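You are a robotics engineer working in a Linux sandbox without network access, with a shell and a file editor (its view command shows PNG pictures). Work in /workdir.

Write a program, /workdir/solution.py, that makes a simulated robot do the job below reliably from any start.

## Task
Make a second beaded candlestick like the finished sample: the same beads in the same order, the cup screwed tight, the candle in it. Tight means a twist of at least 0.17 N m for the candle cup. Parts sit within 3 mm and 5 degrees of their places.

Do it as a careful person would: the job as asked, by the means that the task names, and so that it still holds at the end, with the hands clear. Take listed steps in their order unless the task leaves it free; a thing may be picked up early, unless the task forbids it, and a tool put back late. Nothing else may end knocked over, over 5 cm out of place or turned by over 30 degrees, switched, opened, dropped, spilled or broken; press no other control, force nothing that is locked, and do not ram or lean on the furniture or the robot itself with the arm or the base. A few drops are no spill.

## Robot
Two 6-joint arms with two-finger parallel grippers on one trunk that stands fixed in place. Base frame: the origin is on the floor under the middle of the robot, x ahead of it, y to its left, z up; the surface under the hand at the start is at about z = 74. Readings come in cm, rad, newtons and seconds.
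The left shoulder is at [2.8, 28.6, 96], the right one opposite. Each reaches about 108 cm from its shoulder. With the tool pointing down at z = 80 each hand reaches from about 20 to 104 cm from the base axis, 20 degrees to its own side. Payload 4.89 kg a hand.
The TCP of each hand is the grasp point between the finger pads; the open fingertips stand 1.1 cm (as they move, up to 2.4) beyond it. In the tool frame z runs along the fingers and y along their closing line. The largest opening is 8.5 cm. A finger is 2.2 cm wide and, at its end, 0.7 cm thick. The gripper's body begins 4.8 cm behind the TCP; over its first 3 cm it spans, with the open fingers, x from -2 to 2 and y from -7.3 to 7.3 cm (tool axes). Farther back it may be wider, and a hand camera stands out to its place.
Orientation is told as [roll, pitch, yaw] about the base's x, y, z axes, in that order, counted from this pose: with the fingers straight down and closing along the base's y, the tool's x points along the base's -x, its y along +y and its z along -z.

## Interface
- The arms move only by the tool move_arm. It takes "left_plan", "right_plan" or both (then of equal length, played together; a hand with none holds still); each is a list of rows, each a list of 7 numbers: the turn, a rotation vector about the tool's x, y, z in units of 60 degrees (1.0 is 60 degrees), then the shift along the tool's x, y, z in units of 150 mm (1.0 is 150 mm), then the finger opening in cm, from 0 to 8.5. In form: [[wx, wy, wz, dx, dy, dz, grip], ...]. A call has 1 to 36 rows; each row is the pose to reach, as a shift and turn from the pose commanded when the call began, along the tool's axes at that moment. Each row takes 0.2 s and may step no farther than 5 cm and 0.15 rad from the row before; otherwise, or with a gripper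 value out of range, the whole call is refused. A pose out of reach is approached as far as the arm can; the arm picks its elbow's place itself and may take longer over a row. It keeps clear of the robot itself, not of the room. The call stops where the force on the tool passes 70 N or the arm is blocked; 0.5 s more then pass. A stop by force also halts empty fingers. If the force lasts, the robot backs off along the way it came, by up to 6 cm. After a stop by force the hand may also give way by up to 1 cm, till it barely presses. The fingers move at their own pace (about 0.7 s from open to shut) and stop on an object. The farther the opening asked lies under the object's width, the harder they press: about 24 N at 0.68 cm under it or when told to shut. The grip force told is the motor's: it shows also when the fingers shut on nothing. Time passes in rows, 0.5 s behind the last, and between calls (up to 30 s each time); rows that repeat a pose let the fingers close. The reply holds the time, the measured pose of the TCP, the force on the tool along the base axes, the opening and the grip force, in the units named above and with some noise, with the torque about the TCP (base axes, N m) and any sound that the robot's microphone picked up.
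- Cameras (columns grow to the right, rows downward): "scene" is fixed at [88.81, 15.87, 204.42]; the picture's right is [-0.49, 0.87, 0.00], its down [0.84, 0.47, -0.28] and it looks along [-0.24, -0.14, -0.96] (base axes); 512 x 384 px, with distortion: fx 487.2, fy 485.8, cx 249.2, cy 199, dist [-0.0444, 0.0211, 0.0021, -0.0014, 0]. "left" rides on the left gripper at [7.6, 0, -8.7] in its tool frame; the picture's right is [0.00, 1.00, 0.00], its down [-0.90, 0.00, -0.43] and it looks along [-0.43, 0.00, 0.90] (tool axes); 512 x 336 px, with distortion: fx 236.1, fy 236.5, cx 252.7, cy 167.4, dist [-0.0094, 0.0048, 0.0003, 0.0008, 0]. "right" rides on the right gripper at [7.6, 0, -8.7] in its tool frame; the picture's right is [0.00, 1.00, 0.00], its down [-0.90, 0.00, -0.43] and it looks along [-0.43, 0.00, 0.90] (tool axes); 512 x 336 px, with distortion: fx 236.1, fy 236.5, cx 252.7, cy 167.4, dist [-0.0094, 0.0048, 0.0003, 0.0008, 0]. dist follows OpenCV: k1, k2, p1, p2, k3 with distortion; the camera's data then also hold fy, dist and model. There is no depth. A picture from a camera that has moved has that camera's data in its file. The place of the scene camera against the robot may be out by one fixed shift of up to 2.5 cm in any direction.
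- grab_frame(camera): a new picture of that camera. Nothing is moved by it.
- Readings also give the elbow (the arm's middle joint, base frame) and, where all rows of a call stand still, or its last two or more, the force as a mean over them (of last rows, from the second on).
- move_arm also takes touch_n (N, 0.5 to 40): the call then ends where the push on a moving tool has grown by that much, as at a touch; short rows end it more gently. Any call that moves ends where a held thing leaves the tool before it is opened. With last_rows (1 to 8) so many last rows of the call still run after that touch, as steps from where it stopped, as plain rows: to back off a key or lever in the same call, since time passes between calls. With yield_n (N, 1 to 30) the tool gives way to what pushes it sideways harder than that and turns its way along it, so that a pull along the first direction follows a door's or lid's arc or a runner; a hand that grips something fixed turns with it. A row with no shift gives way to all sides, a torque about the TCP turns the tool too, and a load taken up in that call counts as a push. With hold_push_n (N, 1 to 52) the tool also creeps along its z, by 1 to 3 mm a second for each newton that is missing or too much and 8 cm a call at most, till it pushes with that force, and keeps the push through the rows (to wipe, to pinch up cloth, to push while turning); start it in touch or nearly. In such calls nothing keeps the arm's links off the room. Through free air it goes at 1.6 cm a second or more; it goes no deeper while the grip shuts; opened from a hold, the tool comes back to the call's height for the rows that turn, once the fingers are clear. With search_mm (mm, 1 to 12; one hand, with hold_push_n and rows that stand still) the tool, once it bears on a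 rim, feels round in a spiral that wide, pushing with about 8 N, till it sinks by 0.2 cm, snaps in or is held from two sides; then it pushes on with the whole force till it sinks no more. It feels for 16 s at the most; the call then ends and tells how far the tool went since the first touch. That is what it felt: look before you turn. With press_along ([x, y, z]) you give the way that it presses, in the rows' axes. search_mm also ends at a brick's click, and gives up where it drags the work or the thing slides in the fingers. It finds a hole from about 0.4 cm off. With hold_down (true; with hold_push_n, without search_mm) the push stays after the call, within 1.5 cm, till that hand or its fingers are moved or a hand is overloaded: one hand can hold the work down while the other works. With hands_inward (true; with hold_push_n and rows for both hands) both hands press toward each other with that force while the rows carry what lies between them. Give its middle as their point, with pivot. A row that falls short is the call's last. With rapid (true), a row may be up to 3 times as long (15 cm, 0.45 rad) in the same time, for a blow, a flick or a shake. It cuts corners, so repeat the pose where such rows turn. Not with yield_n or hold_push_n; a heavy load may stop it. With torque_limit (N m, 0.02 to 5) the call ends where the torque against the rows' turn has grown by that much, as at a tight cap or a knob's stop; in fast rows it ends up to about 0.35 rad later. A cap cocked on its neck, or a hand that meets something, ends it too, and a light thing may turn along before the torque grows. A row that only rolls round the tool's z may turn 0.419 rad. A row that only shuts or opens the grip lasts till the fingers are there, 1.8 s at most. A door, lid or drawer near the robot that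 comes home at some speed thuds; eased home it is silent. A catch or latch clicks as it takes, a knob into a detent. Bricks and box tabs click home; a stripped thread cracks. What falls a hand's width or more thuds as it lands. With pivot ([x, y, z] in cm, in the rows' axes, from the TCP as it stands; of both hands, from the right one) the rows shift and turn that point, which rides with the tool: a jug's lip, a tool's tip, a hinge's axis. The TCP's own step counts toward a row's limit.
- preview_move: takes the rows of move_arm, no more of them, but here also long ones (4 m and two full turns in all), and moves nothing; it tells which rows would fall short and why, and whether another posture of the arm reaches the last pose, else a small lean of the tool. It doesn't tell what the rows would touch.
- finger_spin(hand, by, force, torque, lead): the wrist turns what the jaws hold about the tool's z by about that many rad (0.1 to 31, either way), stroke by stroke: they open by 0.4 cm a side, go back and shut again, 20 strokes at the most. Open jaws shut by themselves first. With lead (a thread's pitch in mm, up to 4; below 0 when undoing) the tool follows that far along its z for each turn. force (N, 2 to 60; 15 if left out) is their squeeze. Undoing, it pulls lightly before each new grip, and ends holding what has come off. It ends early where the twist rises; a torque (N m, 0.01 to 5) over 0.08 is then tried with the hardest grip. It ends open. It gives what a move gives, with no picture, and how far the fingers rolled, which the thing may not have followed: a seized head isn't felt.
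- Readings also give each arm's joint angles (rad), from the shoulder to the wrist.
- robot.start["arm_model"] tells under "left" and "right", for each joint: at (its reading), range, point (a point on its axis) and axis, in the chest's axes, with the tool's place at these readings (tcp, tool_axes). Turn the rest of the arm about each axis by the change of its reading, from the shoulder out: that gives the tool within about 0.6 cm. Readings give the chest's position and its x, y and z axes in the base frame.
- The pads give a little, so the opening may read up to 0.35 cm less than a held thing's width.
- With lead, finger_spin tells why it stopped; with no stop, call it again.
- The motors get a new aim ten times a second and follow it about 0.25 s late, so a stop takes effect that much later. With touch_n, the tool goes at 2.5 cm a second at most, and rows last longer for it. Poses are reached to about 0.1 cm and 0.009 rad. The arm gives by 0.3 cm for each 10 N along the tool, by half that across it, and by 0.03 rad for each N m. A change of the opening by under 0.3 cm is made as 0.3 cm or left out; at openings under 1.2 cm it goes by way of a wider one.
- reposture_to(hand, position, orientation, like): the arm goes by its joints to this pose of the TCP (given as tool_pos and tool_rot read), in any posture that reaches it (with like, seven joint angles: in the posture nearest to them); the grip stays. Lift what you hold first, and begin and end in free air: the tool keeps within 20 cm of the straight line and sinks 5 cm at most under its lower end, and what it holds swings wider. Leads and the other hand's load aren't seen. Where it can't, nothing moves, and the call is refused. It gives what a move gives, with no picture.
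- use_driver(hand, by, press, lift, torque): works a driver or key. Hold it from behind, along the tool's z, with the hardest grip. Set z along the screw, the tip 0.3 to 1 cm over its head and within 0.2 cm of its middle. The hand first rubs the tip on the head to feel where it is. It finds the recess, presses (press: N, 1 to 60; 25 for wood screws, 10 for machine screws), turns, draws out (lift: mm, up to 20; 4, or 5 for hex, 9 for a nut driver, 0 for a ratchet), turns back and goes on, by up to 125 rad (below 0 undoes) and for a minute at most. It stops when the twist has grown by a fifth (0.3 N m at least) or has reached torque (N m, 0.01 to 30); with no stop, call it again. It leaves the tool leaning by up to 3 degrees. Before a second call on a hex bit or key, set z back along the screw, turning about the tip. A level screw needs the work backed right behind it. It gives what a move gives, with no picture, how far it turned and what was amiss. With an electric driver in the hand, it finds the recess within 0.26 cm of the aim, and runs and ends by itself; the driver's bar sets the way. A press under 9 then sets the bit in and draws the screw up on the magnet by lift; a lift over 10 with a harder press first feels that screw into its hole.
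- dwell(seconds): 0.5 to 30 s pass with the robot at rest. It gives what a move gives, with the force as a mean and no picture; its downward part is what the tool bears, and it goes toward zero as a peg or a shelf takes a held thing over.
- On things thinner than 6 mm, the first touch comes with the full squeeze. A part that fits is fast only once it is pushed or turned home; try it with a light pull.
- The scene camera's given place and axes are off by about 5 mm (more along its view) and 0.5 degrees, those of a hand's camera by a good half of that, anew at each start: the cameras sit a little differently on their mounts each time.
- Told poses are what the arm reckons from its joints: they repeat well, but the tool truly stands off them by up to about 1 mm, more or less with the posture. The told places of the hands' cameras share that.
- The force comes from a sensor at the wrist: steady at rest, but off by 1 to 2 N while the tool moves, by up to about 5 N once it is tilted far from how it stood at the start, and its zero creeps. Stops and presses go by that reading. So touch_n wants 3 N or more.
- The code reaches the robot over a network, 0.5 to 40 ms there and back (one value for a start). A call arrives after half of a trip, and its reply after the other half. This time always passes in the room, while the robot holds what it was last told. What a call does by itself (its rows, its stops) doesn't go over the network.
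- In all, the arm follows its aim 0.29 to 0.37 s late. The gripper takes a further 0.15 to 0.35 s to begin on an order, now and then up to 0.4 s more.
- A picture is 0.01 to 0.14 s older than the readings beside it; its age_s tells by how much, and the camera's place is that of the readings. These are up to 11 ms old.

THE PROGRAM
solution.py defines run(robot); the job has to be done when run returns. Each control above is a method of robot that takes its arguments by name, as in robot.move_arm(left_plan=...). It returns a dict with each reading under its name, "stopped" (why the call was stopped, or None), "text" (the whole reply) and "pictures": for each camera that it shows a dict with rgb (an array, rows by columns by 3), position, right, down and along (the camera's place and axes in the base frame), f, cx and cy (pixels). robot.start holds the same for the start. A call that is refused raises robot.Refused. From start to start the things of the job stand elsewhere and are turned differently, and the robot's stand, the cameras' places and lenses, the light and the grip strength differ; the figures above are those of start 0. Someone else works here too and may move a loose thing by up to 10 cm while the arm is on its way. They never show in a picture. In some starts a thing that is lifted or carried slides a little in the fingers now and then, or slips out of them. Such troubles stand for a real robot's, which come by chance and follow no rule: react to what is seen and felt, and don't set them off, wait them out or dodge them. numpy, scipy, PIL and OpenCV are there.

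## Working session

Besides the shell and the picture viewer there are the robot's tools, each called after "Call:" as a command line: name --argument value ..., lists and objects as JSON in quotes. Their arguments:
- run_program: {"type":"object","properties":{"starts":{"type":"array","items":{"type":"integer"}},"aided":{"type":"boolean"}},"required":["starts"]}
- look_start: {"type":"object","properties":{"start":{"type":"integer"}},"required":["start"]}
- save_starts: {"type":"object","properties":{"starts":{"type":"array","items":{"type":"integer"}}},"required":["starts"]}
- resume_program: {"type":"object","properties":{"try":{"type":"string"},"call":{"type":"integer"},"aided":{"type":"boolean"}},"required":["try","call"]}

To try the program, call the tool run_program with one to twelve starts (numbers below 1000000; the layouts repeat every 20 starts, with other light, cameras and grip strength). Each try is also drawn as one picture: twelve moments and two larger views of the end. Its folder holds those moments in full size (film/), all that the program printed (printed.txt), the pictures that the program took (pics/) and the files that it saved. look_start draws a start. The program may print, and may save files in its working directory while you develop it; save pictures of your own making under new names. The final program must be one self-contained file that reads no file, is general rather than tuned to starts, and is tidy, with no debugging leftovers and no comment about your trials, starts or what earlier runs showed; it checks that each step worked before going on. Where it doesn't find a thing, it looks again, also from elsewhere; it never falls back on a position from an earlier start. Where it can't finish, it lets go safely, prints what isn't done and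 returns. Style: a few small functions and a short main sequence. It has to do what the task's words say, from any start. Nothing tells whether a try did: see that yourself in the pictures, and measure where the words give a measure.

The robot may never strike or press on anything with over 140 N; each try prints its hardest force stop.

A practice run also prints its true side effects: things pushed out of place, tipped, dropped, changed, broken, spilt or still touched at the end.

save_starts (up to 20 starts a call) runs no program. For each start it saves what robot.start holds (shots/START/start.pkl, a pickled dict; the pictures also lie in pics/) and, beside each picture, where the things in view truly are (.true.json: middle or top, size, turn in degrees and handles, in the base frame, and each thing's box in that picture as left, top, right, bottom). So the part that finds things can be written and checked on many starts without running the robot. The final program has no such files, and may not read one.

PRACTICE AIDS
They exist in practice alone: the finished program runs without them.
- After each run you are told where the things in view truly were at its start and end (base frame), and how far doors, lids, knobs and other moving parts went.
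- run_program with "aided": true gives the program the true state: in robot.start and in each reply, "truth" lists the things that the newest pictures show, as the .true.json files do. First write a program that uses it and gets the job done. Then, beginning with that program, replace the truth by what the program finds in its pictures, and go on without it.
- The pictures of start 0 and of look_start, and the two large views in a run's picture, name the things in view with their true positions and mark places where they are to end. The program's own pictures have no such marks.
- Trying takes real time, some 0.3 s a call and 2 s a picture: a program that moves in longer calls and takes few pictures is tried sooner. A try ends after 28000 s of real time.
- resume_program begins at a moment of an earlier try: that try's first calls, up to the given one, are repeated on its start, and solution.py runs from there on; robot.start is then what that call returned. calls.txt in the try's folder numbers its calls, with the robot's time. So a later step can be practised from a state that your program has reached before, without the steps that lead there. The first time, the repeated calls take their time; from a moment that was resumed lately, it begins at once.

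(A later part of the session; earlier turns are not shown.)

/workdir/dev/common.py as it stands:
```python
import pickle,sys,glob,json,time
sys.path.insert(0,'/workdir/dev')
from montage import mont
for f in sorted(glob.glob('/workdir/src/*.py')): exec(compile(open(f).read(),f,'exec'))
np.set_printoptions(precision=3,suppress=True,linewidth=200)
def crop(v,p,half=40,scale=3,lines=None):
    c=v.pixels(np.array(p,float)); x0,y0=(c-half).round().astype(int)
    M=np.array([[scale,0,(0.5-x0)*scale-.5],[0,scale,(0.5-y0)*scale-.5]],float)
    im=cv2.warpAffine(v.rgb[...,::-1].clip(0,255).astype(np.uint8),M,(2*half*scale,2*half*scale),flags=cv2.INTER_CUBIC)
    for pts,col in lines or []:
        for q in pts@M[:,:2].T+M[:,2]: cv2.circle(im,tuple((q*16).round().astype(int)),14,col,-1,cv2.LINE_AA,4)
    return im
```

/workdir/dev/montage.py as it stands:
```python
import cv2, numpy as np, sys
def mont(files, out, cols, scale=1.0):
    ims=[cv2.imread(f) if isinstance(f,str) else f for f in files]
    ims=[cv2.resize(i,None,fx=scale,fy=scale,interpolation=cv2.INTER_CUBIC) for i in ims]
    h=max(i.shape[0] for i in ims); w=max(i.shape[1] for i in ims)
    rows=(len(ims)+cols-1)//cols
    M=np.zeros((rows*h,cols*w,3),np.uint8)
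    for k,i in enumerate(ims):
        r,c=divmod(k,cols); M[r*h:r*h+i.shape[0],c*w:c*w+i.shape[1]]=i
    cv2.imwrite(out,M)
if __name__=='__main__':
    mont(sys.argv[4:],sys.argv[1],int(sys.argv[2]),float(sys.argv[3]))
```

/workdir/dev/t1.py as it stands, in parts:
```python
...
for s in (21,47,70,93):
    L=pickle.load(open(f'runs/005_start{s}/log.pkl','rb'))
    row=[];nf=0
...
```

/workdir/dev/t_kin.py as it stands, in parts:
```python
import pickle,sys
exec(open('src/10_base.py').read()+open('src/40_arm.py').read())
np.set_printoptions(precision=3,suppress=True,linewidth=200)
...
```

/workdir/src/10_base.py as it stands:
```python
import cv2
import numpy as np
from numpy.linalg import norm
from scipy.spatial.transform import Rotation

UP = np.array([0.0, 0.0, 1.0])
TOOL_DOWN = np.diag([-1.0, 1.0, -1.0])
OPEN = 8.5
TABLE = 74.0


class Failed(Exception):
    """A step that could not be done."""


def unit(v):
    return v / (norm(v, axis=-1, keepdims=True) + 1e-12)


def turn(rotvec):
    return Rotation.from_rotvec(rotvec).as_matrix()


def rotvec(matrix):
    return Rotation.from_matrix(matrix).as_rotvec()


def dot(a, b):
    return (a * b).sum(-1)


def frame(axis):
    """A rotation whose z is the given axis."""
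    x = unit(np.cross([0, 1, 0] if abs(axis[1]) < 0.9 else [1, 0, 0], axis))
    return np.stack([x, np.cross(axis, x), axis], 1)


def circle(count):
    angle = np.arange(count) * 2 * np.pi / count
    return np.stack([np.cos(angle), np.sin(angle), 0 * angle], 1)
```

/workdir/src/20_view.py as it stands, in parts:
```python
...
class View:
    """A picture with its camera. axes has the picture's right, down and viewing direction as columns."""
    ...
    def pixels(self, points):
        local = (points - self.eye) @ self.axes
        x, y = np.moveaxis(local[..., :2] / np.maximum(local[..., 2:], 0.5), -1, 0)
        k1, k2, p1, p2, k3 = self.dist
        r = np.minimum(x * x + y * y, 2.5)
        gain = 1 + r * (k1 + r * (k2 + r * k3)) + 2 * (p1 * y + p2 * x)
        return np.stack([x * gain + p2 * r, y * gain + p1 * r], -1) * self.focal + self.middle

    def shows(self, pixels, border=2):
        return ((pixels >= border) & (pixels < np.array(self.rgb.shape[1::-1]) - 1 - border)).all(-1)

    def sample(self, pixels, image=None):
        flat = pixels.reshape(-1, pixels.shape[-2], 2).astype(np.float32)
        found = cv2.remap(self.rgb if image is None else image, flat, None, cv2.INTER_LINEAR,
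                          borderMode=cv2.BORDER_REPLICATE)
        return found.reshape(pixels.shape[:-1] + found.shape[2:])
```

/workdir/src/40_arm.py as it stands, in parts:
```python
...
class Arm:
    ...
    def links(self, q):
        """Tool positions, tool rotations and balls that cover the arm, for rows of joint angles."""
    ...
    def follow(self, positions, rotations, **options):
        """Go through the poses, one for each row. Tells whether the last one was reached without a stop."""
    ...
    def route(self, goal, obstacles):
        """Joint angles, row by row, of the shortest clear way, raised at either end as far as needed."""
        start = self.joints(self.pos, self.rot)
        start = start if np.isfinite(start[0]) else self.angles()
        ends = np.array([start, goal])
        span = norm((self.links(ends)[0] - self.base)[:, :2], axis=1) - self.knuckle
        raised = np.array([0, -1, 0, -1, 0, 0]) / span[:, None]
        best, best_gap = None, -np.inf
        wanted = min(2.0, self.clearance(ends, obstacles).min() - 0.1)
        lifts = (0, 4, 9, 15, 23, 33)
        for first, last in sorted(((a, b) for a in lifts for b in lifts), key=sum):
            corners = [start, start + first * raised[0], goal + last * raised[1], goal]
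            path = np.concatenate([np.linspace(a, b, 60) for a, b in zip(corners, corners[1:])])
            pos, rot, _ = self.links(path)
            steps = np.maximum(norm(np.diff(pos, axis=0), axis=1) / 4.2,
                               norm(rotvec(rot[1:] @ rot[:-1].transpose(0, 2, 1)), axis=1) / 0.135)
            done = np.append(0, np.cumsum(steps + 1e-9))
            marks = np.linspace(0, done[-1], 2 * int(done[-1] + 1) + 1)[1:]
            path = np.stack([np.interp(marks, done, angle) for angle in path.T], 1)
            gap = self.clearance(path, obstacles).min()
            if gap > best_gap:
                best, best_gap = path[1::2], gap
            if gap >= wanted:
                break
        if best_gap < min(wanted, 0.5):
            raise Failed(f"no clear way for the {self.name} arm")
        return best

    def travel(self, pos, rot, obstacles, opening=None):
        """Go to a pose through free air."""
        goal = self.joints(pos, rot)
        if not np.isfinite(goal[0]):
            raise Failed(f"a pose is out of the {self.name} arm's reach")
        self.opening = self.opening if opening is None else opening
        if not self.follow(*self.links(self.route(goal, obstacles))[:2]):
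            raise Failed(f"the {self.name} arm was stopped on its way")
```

View /workdir/view/a.png

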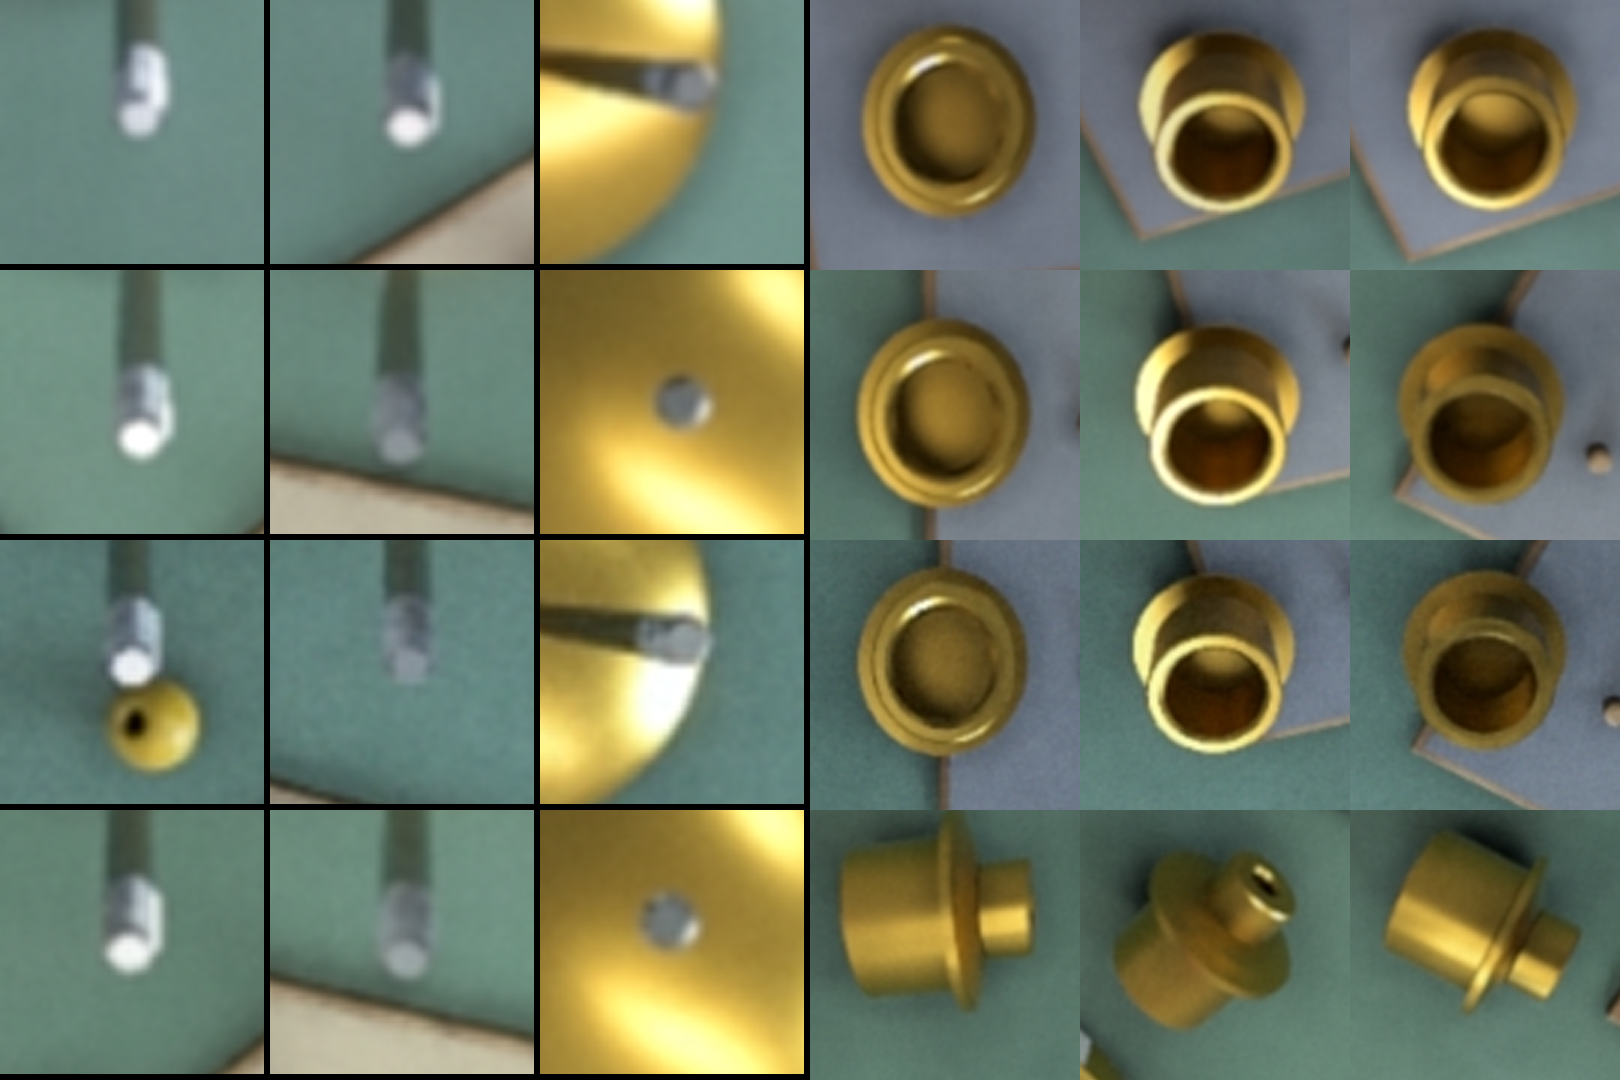

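```bash
cd /workdir; cat > dev/bundle.py <<'E'
from common import *
import scipy.sparse as sp, scipy.sparse.linalg as spl
MODE=sys.argv[1] if len(sys.argv)>1 else 'gamma'
INTR=len(sys.argv)>2
def bead(R,Re,h,p):
    t=np.linspace(-np.pi/2,np.pi/2,17)
    if p=='disc':
        a=np.linspace(0,np.pi/2,8); rz=Re[1]; rr=R-Re[0]
        up=np.stack([Re[0]+rr*np.cos(a),h/2-rz+rz*np.sin(a)],1); return np.concatenate([up*[1,-1],up])
    z=np.sin(t); return np.stack([np.sqrt(R*R-(R*R-Re*Re)*z*z) if p=='ell' else R-(R-Re)*z*z,z*h/2],1)
SH={'round':(dict(R=1.45,Re=.73,h=2.5,hole=.39),lambda R,Re,h,hole:([bead(R,Re,h,'ell')],[(hole,h/2-.03,1),(hole,.03-h/2,-1)])),
 'small':(dict(R=1.15,Re=.65,h=1.9,hole=.39),lambda R,Re,h,hole:([bead(R,Re,h,'ell')],[(hole,h/2-.03,1),(hole,.03-h/2,-1)])),
 'barrel':(dict(R=1.2,Re=.8,h=2.6,hole=.39),lambda R,Re,h,hole:([bead(R,Re,h,'par')],[(hole,h/2-.03,1),(hole,.03-h/2,-1)])),
 'disc':(dict(R=1.9,Re=1.45,rz=.45,h=1.3,hole=.39),lambda R,Re,rz,h,hole:([bead(R,(Re,rz),h,'disc')],[(hole,h/2-.03,1),(hole,.03-h/2,-1)])),
 'cup':(dict(rb=.8,zb=-.75,R=1.9,z1=-.45,z2=-.3,rs=1.45,ri=1.13,top=1.8),lambda rb,zb,R,z1,z2,rs,ri,top:([[(rb-.05,-1.8),(rb,-1.75),(rb,zb)],[(rb,zb),(R,z1),(R,z2)],[(rs,z2),(rs,top-.08),(rs-.08,top)]],[(ri,top-.04,1)])),
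 'candle':(dict(R=1.05,z1=3.1,r2=.3,z2=3.65),lambda R,z1,r2,z2:([[(R,-2.8),(R,z1),(r2,z2)]],[])),
 'foot':(dict(R=5.1,z1=1.2,zm=2.0,rr=.3,tip=18.6,rt=.24),lambda R,z1,zm,rr,tip,rt:([[(R,0),(R,z1),(3,zm),(.3,2.35)],[(rr,2.35),(rr,tip-.1),(rt,tip)]],[]))}
def kind(n):
    for k in('round','small','barrel','disc','cup','foot'):
        if k in n: return k
    return 'candle' if n=='candle' else None
C=circle(48)
def rev(p):
    p=np.array(p,float); return (p[:,None,:1]*C+p[:,None,1:]*UP).reshape(-1,3)
def clouds(k,par):
    so,ho=SH[k][1](*par); return [rev(p) for p in so],[(rev([h[:2]]),h[2]) for h in ho]
def outl(v,k,par,c,B):
    so,ho=clouds(k,par); allc=so+[h for h,_ in ho]; off=np.cumsum([0]+[len(x) for x in allc])
    ez=(v.eye-c)@B[:,2]; out=[]; hulls=[]
    order=list(np.argsort([abs(x[:,2].mean()-ez) for x in so]))+[len(so)+i for i,(h,e) in enumerate(ho) if e*unit(v.eye-c-h.mean(0)@B.T)@B[:,2]>.35]
    for i in order:
        px=v.pixels(c+allc[i]@B.T); o=cv2.convexHull(px.astype(np.float32),returnPoints=False)[:,0]; lp=np.append(o,o[0])
        seg=np.diff(px[lp],axis=0); ln=np.append(0,np.cumsum(norm(seg,axis=1))); m=np.arange(0,ln[-1],2.)
        j=np.searchsorted(ln,m,'right')-1; a=(m-ln[j])/norm(seg[j],axis=1); p=px[lp[j]]+a[:,None]*seg[j]; n=unit(seg[j])[:,::-1]*[1,-1]
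        ok=v.shows(p,5)
        if i<len(so):
            for h in hulls: ok&=np.array([cv2.pointPolygonTest(h,(float(q[0]),float(q[1])),True)<-1.5 for q in p])
            hulls.append(px[o].astype(np.float32))
        ok&=~((p[:,1]>195)&(np.abs(p[:,0]-253)>70))&(p[:,1]<300)
        out.append(np.column_stack([lp[j]+off[i],lp[j+1]+off[i],a,n,np.full(len(a),i)])[ok])
    return np.concatenate(out)
def pts(k,par,c,B,o):
    so,ho=clouds(k,par); cl=np.concatenate(so+[h for h,_ in ho])
    return c+(cl[o[:,0].astype(int)]*(1-o[:,2:3])+cl[o[:,1].astype(int)]*o[:,2:3])@B.T
def edges(v,p,n,reach):
    offs=np.arange(-reach-1,reach+1.01,.25); t=n[:,::-1]*[1,-1]
    strip=sum(v.sample(p[:,None]+offs[:,None]*n[:,None]+s*t[:,None],v.sm) for s in(-.8,0,.8))/3
    def peak(st,centre,sig):
        g=norm(st[:,4:]-st[:,:-4],axis=-1); o=offs[2:-2]
        k=np.argmax((g*np.exp(-.5*((o-centre[:,None])/sig)**2))[:,2:-2],1)+2; r=np.arange(len(k))
        a,b,c=g[r,k-2],g[r,k],g[r,k+2]; d=.25*(a-c)/np.minimum(a-2*b+c,-1e-6)
        return o[k]+d.clip(-.5,.5),b*(np.abs(d)<.5)
    if MODE=='log': return peak(np.log(strip+15)*100,np.zeros(len(p)),reach)
    e,s=peak(strip,np.zeros(len(p)),reach)
    if MODE=='lin': e,_=peak(strip**2.2,e,1.5)
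    return e,s
def cam(l,x):
    v=l['v']; pos,rot=l['pose']; Rr=turn(rot@x[3:6]/100)
    v.eye=l['eye']+rot@x[:3]; v.axes=Rr@l['axes']; v.focal=l['focal']*(1+x[6]/100); v.middle=l['middle']+x[7:9]
    return v
cams={};objs={};blocks=[]
for d in sorted(glob.glob('runs/005*')):
    for l in pickle.load(open(d+'/log.pkl','rb')):
        if l['cam']=='scene': continue
        v=l['v']=View(l['pic']); v.sm=cv2.GaussianBlur(v.rgb,(0,0),.5); l.update(eye=v.eye,axes=v.axes,focal=v.focal,middle=v.middle,ck=(d[-2:],l['cam']))
        cams[l['ck']]=np.zeros(9)
        for t in l['truth']:
            k=kind(t['name'])
            if not k: continue
            c=np.array(t['centre'])-([0,0,9.3] if k=='foot' else 0); px=v.pixels(c)
            if not v.shows(px,15) or norm(c-v.eye)>(40 if k=='foot' else 27) or (px[1]>195 and abs(px[0]-253)>55) or px[1]>280: continue
            key=(d[-2:],t['name'],tuple(t['centre']))
            objs.setdefault(key,dict(k=k,c=c.copy(),B=np.eye(3),true=c,tilt=t['tilt'])); blocks.append((l,key))
shp={k:np.array(list(v[0].values())) for k,v in SH.items()}; shp0={k:v.copy() for k,v in shp.items()}
def score(l,o,c,B):
    v=cam(l,cams[l['ck']]); ol=outl(v,o['k'],shp[o['k']],c,B); p=v.pixels(pts(o['k'],shp[o['k']],c,B,ol)); n=ol[:,3:5]
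    return np.minimum(norm(v.sample((p+n)[None],v.sm)-v.sample((p-n)[None],v.sm),axis=-1),40).sum() if len(p) else 0
def solve(reach,free_shape,free_cam=True):
    idx={};N=0
    for key,n in [(k,9) for k in cams]+[(k,5) for k in objs]+[(k,len(v)) for k,v in shp.items()]: idx[key]=np.arange(N,N+n); N+=n
    H=np.zeros((N,N)); g=np.zeros(N); st={}
    for l,key in blocks:
        o=objs[key]; k=o['k']; x=cams[l['ck']]; v=cam(l,x); par=shp[k]
        if o.get('skip'): continue
        ol=outl(v,k,par,o['c'],o['B'])
        if len(ol)<10: continue
        P=pts(k,par,o['c'],o['B'],ol); p=v.pixels(P); n=ol[:,3:5]; e,s=edges(v,p,n,reach)
        w=np.minimum(s/12,1)**2/(1+(e/(reach/6))**2)**2
        J=[dot(cam(l,x+1e-3*d).pixels(P)-p,n) for d in np.eye(9)]; v=cam(l,x)
        J+=[dot(v.pixels(P+1e-3*d)-p,n) for d in np.eye(3)]+[dot(v.pixels(P+1e-3*np.cross(o['B'][:,i],P-o['c']))-p,n) for i in(0,1)]
        J+=[dot(v.pixels(pts(k,par+1e-3*d,o['c'],o['B'],ol))-p,n) for d in np.eye(len(par))]
        J=np.array(J).T/1e-3; ii=np.concatenate([idx[l['ck']],idx[key],idx[k]])
        H[np.ix_(ii,ii)]+=J.T@(J*w[:,None]); g[ii]+=J.T@(w*e); st.setdefault(k,[]).append(np.abs(e[s>6]))
        l.setdefault('dbg',{})[key]=(p,p+e[:,None]*n)
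    def prior(ii,sig,dev): H[ii,ii]+=1/np.asarray(sig)**2; g[ii]-=dev/np.asarray(sig)**2
    for k,x in cams.items(): prior(idx[k],[.3]*3+[.4]*3+([1,2,2] if INTR and reach<4 else [1e-4]*3),x)
    for k,o in objs.items(): prior(idx[k],[.03]*3+([1e-4]*2 if o['tilt'] in(0,180) else [.3]*2),np.append(o['c']-o['true'],[0,0]))
    for k in shp: prior(idx[k],.1 if free_shape else 1e-4,shp[k]-shp0[k])
    dx=np.linalg.solve(H,g)
    for k in cams: cams[k]=cams[k]+dx[idx[k]]
    for k,o in objs.items(): d=dx[idx[k]]; o['c']=o['c']+d[:3]; o['B']=turn(o['B'][:,:2]@d[3:])@o['B']
    for k in shp: shp[k]=shp[k]+dx[idx[k]]
    return {k:round(float(np.median(np.concatenate(v))),3) for k,v in st.items()}
for o in objs.values(): o['skip']=o['tilt'] not in(0,180)
for r in (7,7,6,5,4,3,3): solve(r,False)
for key,o in objs.items():
    if o['skip']:
        Bs=[frame(np.sin(np.radians(o['tilt']))*d+np.cos(np.radians(o['tilt']))*UP) for d in circle(36)]
        o['B']=Bs[np.argmax([sum(score(l,o,o['c'],B) for l,k in blocks if k==key) for B in Bs])]; o['skip']=False
for r in (3,3,3): solve(r,False)
for r in (3,3,2.5,2.5,2.5,2.5,2.5,2.5): s=solve(r,True)
print(MODE,s)
for k,x in cams.items(): print(k,x)
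for k,v in shp.items(): print(k,{n:round(float(a),3) for n,a in zip(SH[k][0],v)})
print('obj err rms',np.sqrt(np.mean([(o['c']-o['true'])**2 for o in objs.values()],0)))
for k,o in objs.items():
    if o['tilt'] not in(0,180): print(k,o['tilt'],o['B'][:,2],np.degrees(np.arccos(o['B'][2,2])).round(1))
pickle.dump((cams,objs,shp),open('dev/bundle_%s.pkl'%MODE,'wb'))
ims=[crop(cam(l,cams[l['ck']]),objs[key]['c']+(UP*3 if objs[key]['k']=='foot' else 0),45,3,[(l['dbg'][key][0],(0,0,255))]) for l,key in blocks if key[1]==l['tag'] and key[0]=='93' or (l['tag']=='foot' and 'foot' in key[1] and key[0]=='93' and l['cam']=='left') if key in l.get('dbg',{})]
mont(ims[:28],'view/a.png',7)
E
time python3 dev/bundle.py gamma; python3 dev/bundle.py lin intr | head -17
```

```text
gamma {'foot': 0.405, 'round': 0.479, 'disc': 0.434, 'small': 0.416, 'candle': 0.402, 'cup': 0.456, 'barrel': 0.341}
('21', 'left') [ 0.083  0.035  0.07  -0.268 -0.083  0.182  0.     0.    -0.   ]
('21', 'right') [ 0.052 -0.024 -0.11  -0.161 -1.347  0.326  0.     0.    -0.   ]
('47', 'left') [ 0.033 -0.199  0.155 -0.172 -0.318  0.083 -0.    -0.    -0.   ]
('47', 'right') [ 0.212  0.001 -0.281 -0.238 -0.158 -0.334  0.    -0.    -0.   ]
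('70', 'left') [-0.045  0.124  0.064  0.17  -0.388 -0.163 -0.    -0.    -0.   ]
('70', 'right') [-0.151 -0.08  -0.584 -0.303  0.113 -0.228  0.    -0.     0.   ]
('93', 'left') [-0.187  0.223  0.304  0.263 -0.355 -0.518 -0.     0.    -0.   ]
('93', 'right') [-0.329  0.036  0.279  0.169 -0.358 -0.014  0.     0.    -0.   ]
round {'R': 1.433, 'Re': 0.74, 'h': 2.434, 'hole': 0.373}
small {'R': 1.138, 'Re': 0.666, 'h': 1.857, 'hole': 0.363}
barrel {'R': 1.226, 'Re': 0.826, 'h': 2.564, 'hole': 0.338}
disc {'R': 1.908, 'Re': 1.5, 'rz': 0.417, 'h': 1.215, 'hole': 0.365}
cup {'rb': 0.774, 'zb': -0.811, 'R': 1.902, 'z1': -0.415, 'z2': -0.322, 'rs': 1.434, 'ri': 1.131, 'top': 1.781}
candle {'R': 1.056, 'z1': 3.076, 'r2': 0.3, 'z2': 3.65}
foot {'R': 5.089, 'z1': 1.296, 'zm': 2.0, 'rr': 0.265, 'tip': 18.541, 'rt': 0.213}
obj err rms [0.026 0.03  0.014]
('21', 'white barrel bead', (45.5, 8.1, 75.2)) 90 [ 0.981 -0.193 -0.03 ] 91.7
('47', 'small orange bead', (77.2, -6.4, 75.1)) 81 [-0.264 -0.921  0.287] 73.3
('70', 'teal round bead', (102.5, 21.0, 75.4)) 40 [-0.46   0.469  0.754] 41.0
('70', 'small yellow bead', (79.3, 12.1, 75.1)) 136 [ 0.418  0.54  -0.73 ] 136.9
('93', 'white barrel bead', (46.5, -26.2, 75.2)) 90 [0.719 0.695 0.023] 88.7
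('93', 'candle cup', (62.9, -19.0, 75.8)) 102 [ 0.755 -0.624 -0.199] 101.5
lin {'foot': 0.359, 'round': 0.33, 'disc': 0.366, 'small': 0.308, 'candle': 0.372, 'cup': 0.504, 'barrel': 0.328}
('21', 'left') [ 0.051  0.1    0.126 -0.104 -0.074  0.02  -0.221  1.036 -0.249]
('21', 'right') [ 0.092 -0.032  0.104 -0.111 -0.426  0.35  -1.175 -0.243 -4.628]
('47', 'left') [ 0.026 -0.214  0.137  0.028 -0.055  0.209 -0.033 -0.916 -0.713]
('47', 'right') [ 0.218 -0.007 -0.196 -0.093 -0.177 -0.206 -0.489 -0.584 -0.46 ]
('70', 'left') [-0.108  0.132  0.142  0.143  0.269  0.141 -0.628 -0.064 -1.689]
('70', 'right') [-0.148 -0.092 -0.564 -0.143  0.055 -0.18  -0.095 -0.548 -0.039]
('93', 'left') [-0.216  0.246  0.404  0.217 -0.024 -0.522 -0.613  0.307 -1.179]
('93', 'right') [-0.321  0.031  0.311 -0.005 -0.219 -0.041 -0.153  0.306 -0.694]
round {'R': 1.439, 'Re': 0.824, 'h': 2.385, 'hole': 0.376}
small {'R': 1.137, 'Re': 0.709, 'h': 1.791, 'hole': 0.378}
barrel {'R': 1.208, 'Re': 0.806, 'h': 2.556, 'hole': 0.391}
disc {'R': 1.9, 'Re': 1.527, 'rz': 0.374, 'h': 1.213, 'hole': 0.381}
cup {'rb': 0.791, 'zb': -0.815, 'R': 1.899, 'z1': -0.394, 'z2': -0.318, 'rs': 1.435, 'ri': 1.163, 'top': 1.794}
candle {'R': 1.049, 'z1': 3.06, 'r2': 0.3, 'z2': 3.65}
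foot {'R': 5.067, 'z1': 1.364, 'zm': 2.0, 'rr': 0.285, 'tip': 18.526, 'rt': 0.234}
obj err rms [0.028 0.03  0.012]
real	0m14.988s
user	0m13.935s
sys	0m0.814s
```

View /workdir/view/a.png

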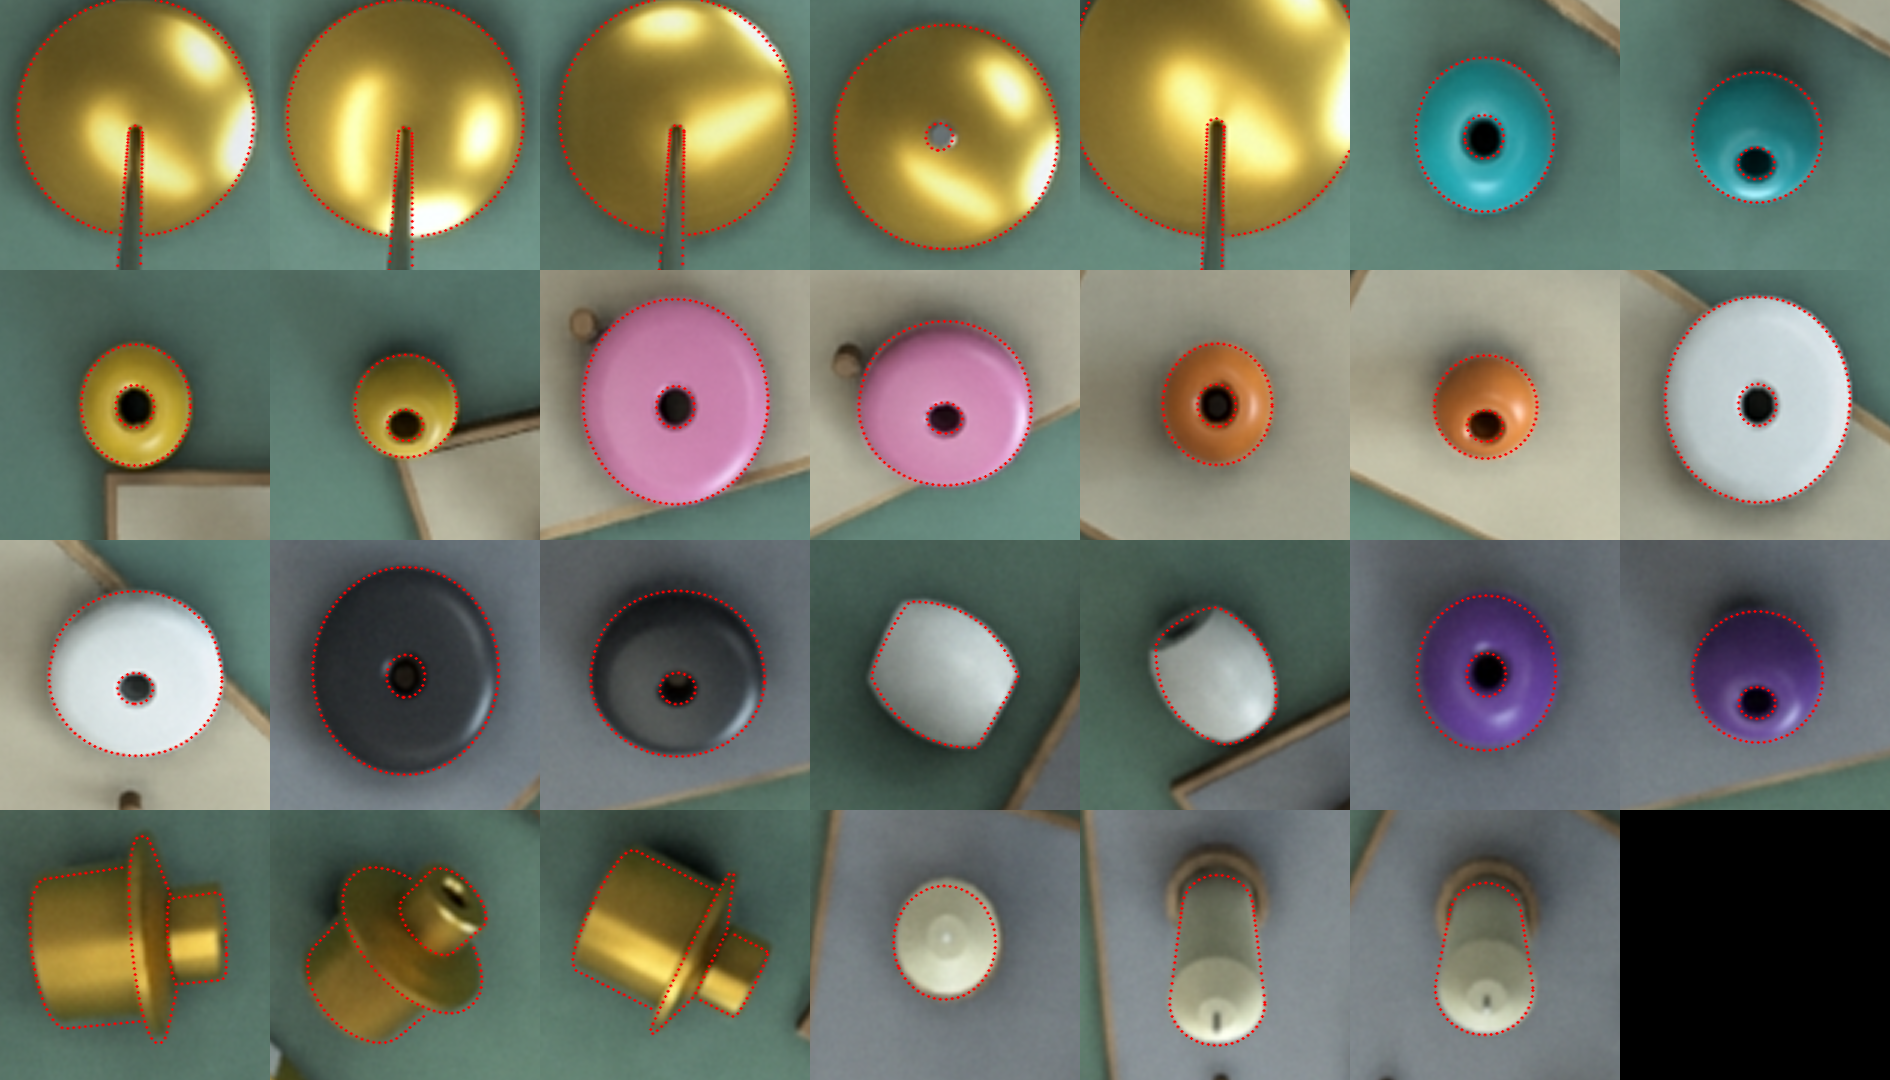

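```bash
cd /workdir; python3 - <<'E'
s=open('src/40_arm.py').read()
s=s.replace('''        if not self.follow(*self.links(self.route(goal, obstacles))[:2]):
''','''        path = np.concatenate([self.route(goal, obstacles), [goal] * SETTLE])
        if not self.follow(*self.links(path)[:2]):
''')
s=s.replace('''            marks = np.linspace(0, done[-1], 2 * int(done[-1] + 1) + 1)[1:]
''','''            pace = np.repeat([0.4] + [1.0] * int(done[-1]) + [0.6, 0.2], 2)
            marks = done[-1] * np.cumsum(pace) / pace.sum()
''')
open('src/40_arm.py','w').write(s)
s=open('src/10_base.py').read()
s=s.replace('TABLE = 74.0\n','TABLE = 74.0\nSETTLE = 2                      # rows at rest before a picture\n')
open('src/10_base.py','w').write(s)
E
cat src/10_base.py src/40_arm.py dev/collect.py > solution.py
```

```text
(no output)
```

Call:
run_program --starts '[100,122,143,166,188,211,232,257]' --aided true

```text
start 100: the program ran to its end; ended at 118 s after 77 calls; force stops 0; side effects: none; picture: runs/006_start100/film.png
truly, at the start (base frame, cm): bare candlestick foot middle [63.4, -6.4, 83.3], turned 100.0 degrees; black disc bead middle [52.6, -14.0, 75.2], turned 26.0 degrees; teal round bead middle [91.7, 12.8, 75.2], turned 23.0 degrees; small yellow bead middle [71.8, 8.2, 75.5], turned -50.0 degrees; white barrel bead middle [54.7, -32.1, 75.3], turned -136.0 degrees; pink disc bead middle [85.0, 15.6, 75.0], turned -110.0 degrees; purple round bead middle [48.2, -11.3, 75.8], turned 45.0 degrees; small orange bead middle [84.4, -5.3, 74.9], turned 149.0 degrees; white disc bead middle [76.2, 20.7, 75.2], turned -136.0 degrees; candle middle [53.0, -26.2, 78.9], turned 45.0 degrees; candle cup middle [65.0, -25.4, 75.8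], turned -117.0 degrees; finished sample candlestick middle [69.2, -31.8, 88.0], turned -148.0 degrees; red round bead middle [76.3, 7.0, 75.8], turned 45.0 degrees; small green bead middle [48.0, -21.3, 75.5], turned 45.0 degrees; grey bead board middle [50.6, -18.8, 75.0], turned -135.0 degrees; beige bead board middle [78.8, 9.5, 74.6], turned -135.0 degrees
truly, at the end (base frame, cm): bare candlestick foot middle [72.1, -10.3, 83.3], turned 99.0 degrees; black disc bead middle [52.6, -14.0, 75.2], turned 26.0 degrees; teal round bead middle [91.7, 12.8, 75.2], turned 23.0 degrees; small yellow bead middle [71.8, 8.2, 75.5], turned -50.0 degrees; white barrel bead middle [54.7, -32.1, 75.3], turned -136.0 degrees; pink disc bead middle [85.0, 15.6, 75.0], turned -110.0 degrees; purple round bead middle [48.2, -11.3, 75.8], turned 45.0 degrees; small orange bead middle [84.4, -5.3, 74.9], turned 149.0 degrees; white disc bead middle [76.2, 20.7, 75.2], turned -136.0 degrees; candle middle [53.0, -26.2, 78.9], turned 45.0 degrees; candle cup middle [65.0, -25.4, 75.8], turned -117.0 degrees

start 122: the program ran to its end; ended at 115 s after 77 calls; force stops 0; side effects: none; picture: runs/006_start122/film.png
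truly, at the start (base frame, cm): bare candlestick foot middle [64.5, -1.2, 83.3], turned 148.0 degrees; black disc bead middle [56.8, -14.3, 75.0], turned -117.0 degrees; teal round bead middle [86.7, 4.2, 75.8], turned 76.0 degrees; small yellow bead middle [67.7, 12.3, 75.5], turned 26.0 degrees; white barrel bead middle [41.7, -14.0, 75.9], turned -43.0 degrees; pink disc bead middle [82.3, 14.7, 75.2], turned -121.0 degrees; purple round bead middle [48.6, -7.3, 75.8], turned -119.0 degrees; small orange bead middle [85.6, -2.9, 74.9], turned -130.0 degrees; white disc bead middle [94.3, 11.0, 74.6], turned 135.0 degrees; candle middle [51.7, -27.0, 78.9], turned 39.0 degrees; candle cup middle [65.1, -19.6, 75.8], turned 121.0 degrees; small green bead middle [47.3, -21.6, 75.5], turned 39.0 degrees; grey bead board middle [50.1, -19.3, 75.0], turned -141.0 degrees; finished sample candlestick middle [75.8, -29.5, 88.0], turned -136.0 degrees; red round bead middle [75.7, 7.4, 75.8], turned 40.0 degrees; beige bead board middle [78.4, 9.8, 74.6], turned -140.0 degrees
truly, at the end (base frame, cm): bare candlestick foot middle [64.5, -1.2, 83.3], turned 148.0 degrees; black disc bead middle [56.8, -14.3, 75.0], turned -117.0 degrees; teal round bead middle [86.7, 4.2, 75.8], turned 76.0 degrees; small yellow bead middle [67.7, 12.3, 75.5], turned 26.0 degrees; white barrel bead middle [41.7, -14.0, 75.9], turned -43.0 degrees; pink disc bead middle [82.3, 14.7, 75.2], turned -121.0 degrees; purple round bead middle [48.6, -7.3, 75.8], turned -119.0 degrees; small orange bead middle [85.6, -2.9, 74.9], turned -130.0 degrees; white disc bead middle [94.3, 11.0, 74.6], turned 135.0 degrees; candle middle [51.7, -27.0, 78.9], turned 39.0 degrees; candle cup middle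 [65.1, -19.6, 75.8], turned 121.0 degrees

start 143: the program ran to its end; ended at 119 s after 77 calls; force stops 0; side effects: none; picture: runs/006_start143/film.png
truly, at the start (base frame, cm): bare candlestick foot middle [67.2, -1.1, 83.3], turned -68.0 degrees; black disc bead middle [53.7, -9.2, 75.2], turned 45.0 degrees; teal round bead middle [94.1, 18.2, 75.2], turned -2.0 degrees; small yellow bead middle [71.4, 19.0, 75.5], turned 45.0 degrees; white barrel bead middle [43.6, -6.2, 75.9], turned 11.0 degrees; pink disc bead middle [81.8, 30.0, 74.6], turned 166.0 degrees; purple round bead middle [51.6, -3.0, 75.8], turned 169.0 degrees; small orange bead middle [85.8, 5.0, 75.1], turned 126.0 degrees; white disc bead middle [89.3, 22.4, 74.6], turned -29.0 degrees; candle middle [53.6, -19.3, 78.9], turned 45.0 degrees; candle cup middle [59.6, -15.0, 76.4], turned 22.0 degrees; finished sample candlestick middle [76.3, -19.9, 88.0], turned -101.0 degrees; small green bead middle [48.6, -14.3, 75.5], turned 45.0 degrees; grey bead board middle [51.1, -11.8, 75.0], turned -135.0 degrees; red round bead middle [76.3, 14.1, 75.8], turned 45.0 degrees; beige bead board middle [78.8, 16.6, 74.6], turned -135.0 degrees
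truly, at the end (base frame, cm): bare candlestick foot middle [67.2, -1.1, 83.3], turned -68.0 degrees; black disc bead middle [53.7, -9.2, 75.2], turned 45.0 degrees; teal round bead middle [94.1, 18.2, 75.2], turned -2.0 degrees; small yellow bead middle [71.4, 19.0, 75.5], turned 45.0 degrees; white barrel bead middle [43.6, -6.2, 75.9], turned 11.0 degrees; pink disc bead middle [81.8, 30.0, 74.6], turned 166.0 degrees; purple round bead middle [51.6, -3.0, 75.8], turned 169.0 degrees; small orange bead middle [85.8, 5.0, 75.1], turned 126.0 degrees; white disc bead middle [89.3, 22.4, 74.6], turned -29.0 degrees; candle middle [53.6, -19.3, 78.9], turned 45.0 degrees; candle cup middle [59.6, -15.0, 76.4], turned 22.0 degrees

start 166: the program ran to its end; ended at 116 s after 77 calls; force stops 0; side effects: none; picture: runs/006_start166/film.png
truly, at the start (base frame, cm): bare candlestick foot middle [60.9, 0.9, 83.3], turned 111.0 degrees; black disc bead middle [50.2, -8.3, 75.2], turned -128.0 degrees; teal round bead middle [75.8, 17.0, 75.8], turned 46.0 degrees; small yellow bead middle [64.9, 17.9, 75.5], turned 31.0 degrees; white barrel bead middle [39.0, -23.3, 75.3], turned 138.0 degrees; pink disc bead middle [84.7, 20.3, 74.6], turned 25.0 degrees; purple round bead middle [43.0, -3.9, 75.8], turned 102.0 degrees; small orange bead middle [73.3, -0.6, 75.1], turned -93.0 degrees; white disc bead middle [77.5, 27.6, 74.6], turned 73.0 degrees; candle middle [48.3, -21.4, 78.9], turned 44.0 degrees; candle cup middle [58.7, -10.2, 75.8], turned 55.0 degrees; finished sample candlestick middle [67.3, -27.1, 88.0], turned -101.0 degrees; small green bead middle [43.4, -16.3, 75.5], turned 44.0 degrees; grey bead board middle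 [46.0, -13.8, 75.0], turned -136.0 degrees; red round bead middle [72.8, 10.5, 75.8], turned 45.0 degrees; beige bead board middle [75.3, 13.1, 74.6], turned -135.0 degrees
truly, at the end (base frame, cm): bare candlestick foot middle [60.9, 0.9, 83.3], turned 111.0 degrees; black disc bead middle [50.2, -8.3, 75.2], turned -128.0 degrees; teal round bead middle [75.8, 17.0, 75.8], turned 46.0 degrees; small yellow bead middle [64.9, 17.9, 75.5], turned 31.0 degrees; white barrel bead middle [39.0, -23.3, 75.3], turned 138.0 degrees; pink disc bead middle [84.7, 20.3, 74.6], turned 25.0 degrees; purple round bead middle [43.0, -3.9, 75.8], turned 102.0 degrees; small orange bead middle [73.3, -0.6, 75.1], turned -93.0 degrees; white disc bead middle [77.5, 27.6, 74.6], turned 73.0 degrees; candle middle [48.3, -21.4, 78.9], turned 44.0 degrees; candle cup middle [58.7, -10.2, 75.8], turned 55.0 degrees; finished sample candlestick middle [67.3, -27.1, 88.0], turned -101.0 degrees

start 188: the program ran to its end; ended at 115 s after 77 calls; force stops 0; side effects: none; picture: runs/006_start188/film.png
truly, at the start (base frame, cm): bare candlestick foot middle [47.4, 36.1, 83.3], turned -84.0 degrees; black disc bead middle [42.0, 22.3, 75.2], turned 120.0 degrees; teal round bead middle [35.5, 59.7, 75.8], turned 37.0 degrees; small yellow bead middle [31.7, 67.1, 74.9], turned -55.0 degrees; white barrel bead middle [59.7, 17.7, 75.3], turned -124.0 degrees; pink disc bead middle [47.0, 59.6, 75.2], turned -157.0 degrees; purple round bead middle [37.0, 21.1, 75.8], turned 90.0 degrees; small orange bead middle [33.6, 51.1, 75.5], turned 0.0 degrees; white disc bead middle [46.7, 69.1, 74.6], turned -102.0 degrees; candle middle [51.0, 13.9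, 78.9], turned 90.0 degrees; candle cup middle [53.8, 23.5, 76.4], turned 166.0 degrees; small green bead middle [44.0, 13.9, 75.5], turned 90.0 degrees; grey bead board middle [44.0, 17.5, 75.0], turned -90.0 degrees; finished sample candlestick middle [69.5, 29.5, 88.0], turned -101.0 degrees; crank handle middle [56.5, 87.9, 75.9], turned -90.0 degrees
truly, at the end (base frame, cm): bare candlestick foot middle [47.4, 36.1, 83.3], turned -84.0 degrees; black disc bead middle [42.0, 22.3, 75.2], turned 120.0 degrees; teal round bead middle [35.5, 59.7, 75.8], turned 37.0 degrees; small yellow bead middle [31.7, 67.1, 74.9], turned -55.0 degrees; white barrel bead middle [59.7, 17.7, 75.3], turned -124.0 degrees; pink disc bead middle [47.0, 59.6, 75.2], turned -157.0 degrees; purple round bead middle [37.0, 21.1, 75.8], turned 90.0 degrees; small orange bead middle [33.6, 51.1, 75.5], turned 0.0 degrees; white disc bead middle [46.7, 69.1, 74.6], turned -102.0 degrees; candle middle [51.0, 13.9, 78.9], turned 90.0 degrees; candle cup middle [53.8, 23.5, 76.4], turned 166.0 degrees; beige bead board middle [44.2, 56.9, 74.6], turned -88.0 degrees; red round bead middle [44.3, 53.3, 75.8], turned 92.0 degrees; crank handle middle [56.5, 87.9, 75.9], turned -90.0 degrees

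start 211: the program ran to its end; ended at 118 s after 77 calls; force stops 0; side effects: none; picture: runs/006_start211/film.png
truly, at the start (base frame, cm): bare candlestick foot middle [72.0, 9.8, 83.3], turned 123.0 degrees; black disc bead middle [55.6, 3.1, 75.2], turned 44.0 degrees; teal round bead middle [90.4, 34.9, 75.2], turned -170.0 degrees; small yellow bead middle [70.2, 36.1, 74.9], turned -78.0 degrees; white barrel bead middle [50.3, -7.3, 75.9], turned -35.0 degrees; pink disc bead middle [92.3, 21.1, 75.2], turned 157.0 degrees; purple round bead middle [50.9, 12.0, 75.8], turned 134.0 degrees; small orange bead middle [74.5, 25.1, 75.5], turned 31.0 degrees; white disc bead middle [84.5, 41.9, 74.6], turned 102.0 degrees; candle middle [55.3, -7.0, 78.9], turned 44.0 degrees; candle cup middle [67.0, -6.7, 75.8], turned -147.0 degrees; small green bead middle [50.4, -1.9, 75.5], turned 44.0 degrees; grey bead board middle [53.0, 0.6, 75.0], turned -136.0 degrees; finished sample candlestick middle [77.3, -12.2, 88.0], turned -123.0 degrees; red round bead middle [79.8, 24.7, 75.8], turned 45.0 degrees; beige bead board middle [82.4, 27.2, 74.6], turned -135.0 degrees
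truly, at the end (base frame, cm): bare candlestick foot middle [72.0, 9.8, 83.3], turned 123.0 degrees; black disc bead middle [55.6, 3.1, 75.2], turned 44.0 degrees; teal round bead middle [90.4, 34.9, 75.2], turned -170.0 degrees; small yellow bead middle [70.2, 36.1, 74.9], turned -78.0 degrees; white barrel bead middle [50.3, -7.3, 75.9], turned -35.0 degrees; pink disc bead middle [92.3, 21.1, 75.2], turned 157.0 degrees; purple round bead middle [50.9, 12.0, 75.8], turned 134.0 degrees; small orange bead middle [74.5, 25.1, 75.5], turned 31.0 degrees; white disc bead middle [84.5, 41.9, 74.6], turned 102.0 degrees; candle middle [55.3, -7.0, 78.9], turned 44.0 degrees; candle cup middle [67.0, -6.7, 75.8], turned -147.0 degrees

start 232: the program ran to its end; ended at 112 s after 77 calls; force stops 0; side effects: none; picture: runs/006_start232/film.png
truly, at the start (base frame, cm): bare candlestick foot middle [73.4, -0.5, 83.3], turned -97.0 degrees; black disc bead middle [60.5, -8.5, 75.2], turned 46.0 degrees; teal round bead middle [87.9, 16.7, 75.8], turned 53.0 degrees; small yellow bead middle [74.1, 18.2, 75.5], turned 132.0 degrees; white barrel bead middle [53.2, -9.4, 75.9], turned 131.0 degrees; pink disc bead middle [99.9, 19.1, 74.6], turned 32.0 degrees; purple round bead middle [54.6, -2.4, 75.8], turned -41.0 degrees; small orange bead middle [88.3, 9.1, 75.5], turned 45.0 degrees; white disc bead middle [87.1, 27.8, 75.0], turned 84.0 degrees; candle middle [60.6, -18.6, 78.9], turned 46.0 degrees; candle cup middle [65.6, -13.4, 76.4], turned 46.0 degrees; finished sample candlestick middle [76.1, -22.8, 88.0], turned -147.0 degrees; small green bead middle [55.5, -13.7, 75.5], turned 46.0 degrees; grey bead board middle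 [58.0, -11.1, 75.0], turned -134.0 degrees; red round bead middle [83.4, 14.1, 75.8], turned 45.0 degrees; beige bead board middle [85.9, 16.6, 74.6], turned -135.0 degrees
truly, at the end (base frame, cm): bare candlestick foot middle [73.4, -0.5, 83.3], turned -97.0 degrees; black disc bead middle [60.5, -8.5, 75.2], turned 46.0 degrees; teal round bead middle [87.9, 16.7, 75.8], turned 53.0 degrees; small yellow bead middle [74.1, 18.2, 75.5], turned 132.0 degrees; white barrel bead middle [53.2, -9.4, 75.9], turned 131.0 degrees; pink disc bead middle [99.9, 19.1, 74.6], turned 32.0 degrees; purple round bead middle [54.6, -2.4, 75.8], turned -41.0 degrees; small orange bead middle [88.3, 9.1, 75.5], turned 45.0 degrees; white disc bead middle [87.1, 27.8, 75.0], turned 84.0 degrees; candle middle [60.6, -18.6, 78.9], turned 46.0 degrees; candle cup middle [65.6, -13.4, 76.4], turned 46.0 degrees

start 257: the program ran to its end; ended at 127 s after 77 calls; force stops 0; side effects: none; picture: runs/006_start257/film.png
truly, at the start (base frame, cm): bare candlestick foot middle [79.2, 3.0, 83.3], turned -115.0 degrees; black disc bead middle [65.5, -2.1, 75.2], turned 19.0 degrees; teal round bead middle [102.6, 22.7, 75.2], turned 20.0 degrees; small yellow bead middle [76.8, 21.8, 75.1], turned 27.0 degrees; white barrel bead middle [49.9, -14.1, 75.3], turned -143.0 degrees; pink disc bead middle [90.1, 33.8, 74.6], turned 40.0 degrees; purple round bead middle [59.3, 2.3, 75.8], turned 76.0 degrees; small orange bead middle [93.9, 8.4, 75.5], turned 37.0 degrees; white disc bead middle [90.9, 20.7, 75.2], turned 137.0 degrees; candle middle [63.6, -15.6, 78.9], turned 45.0 degrees; candle cup middle [75.3, -5.7, 75.8], turned -52.0 degrees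; small green bead middle [58.6, -10.7, 75.5], turned 45.0 degrees; finished sample candlestick middle [79.0, -21.5, 88.0], turned -165.0 degrees; grey bead board middle [61.2, -8.1, 75.0], turned -135.0 degrees; red round bead middle [87.8, 14.4, 75.8], turned 44.0 degrees; beige bead board middle [90.4, 16.9, 74.6], turned -136.0 degrees
truly, at the end (base frame, cm): bare candlestick foot middle [79.2, 3.0, 83.3], turned -115.0 degrees; black disc bead middle [65.5, -2.1, 75.2], turned 19.0 degrees; teal round bead middle [102.6, 22.7, 75.2], turned 20.0 degrees; small yellow bead middle [76.8, 21.8, 75.1], turned 27.0 degrees; white barrel bead middle [49.9, -14.1, 75.3], turned -143.0 degrees; pink disc bead middle [90.1, 33.8, 74.6], turned 40.0 degrees; purple round bead middle [59.3, 2.3, 75.8], turned 76.0 degrees; small orange bead middle [93.9, 8.4, 75.5], turned 37.0 degrees; white disc bead middle [90.9, 20.7, 75.2], turned 137.0 degrees; candle middle [63.6, -15.6, 78.9], turned 45.0 degrees; candle cup middle [75.3, -5.7, 75.8], turned -52.0 degrees
```

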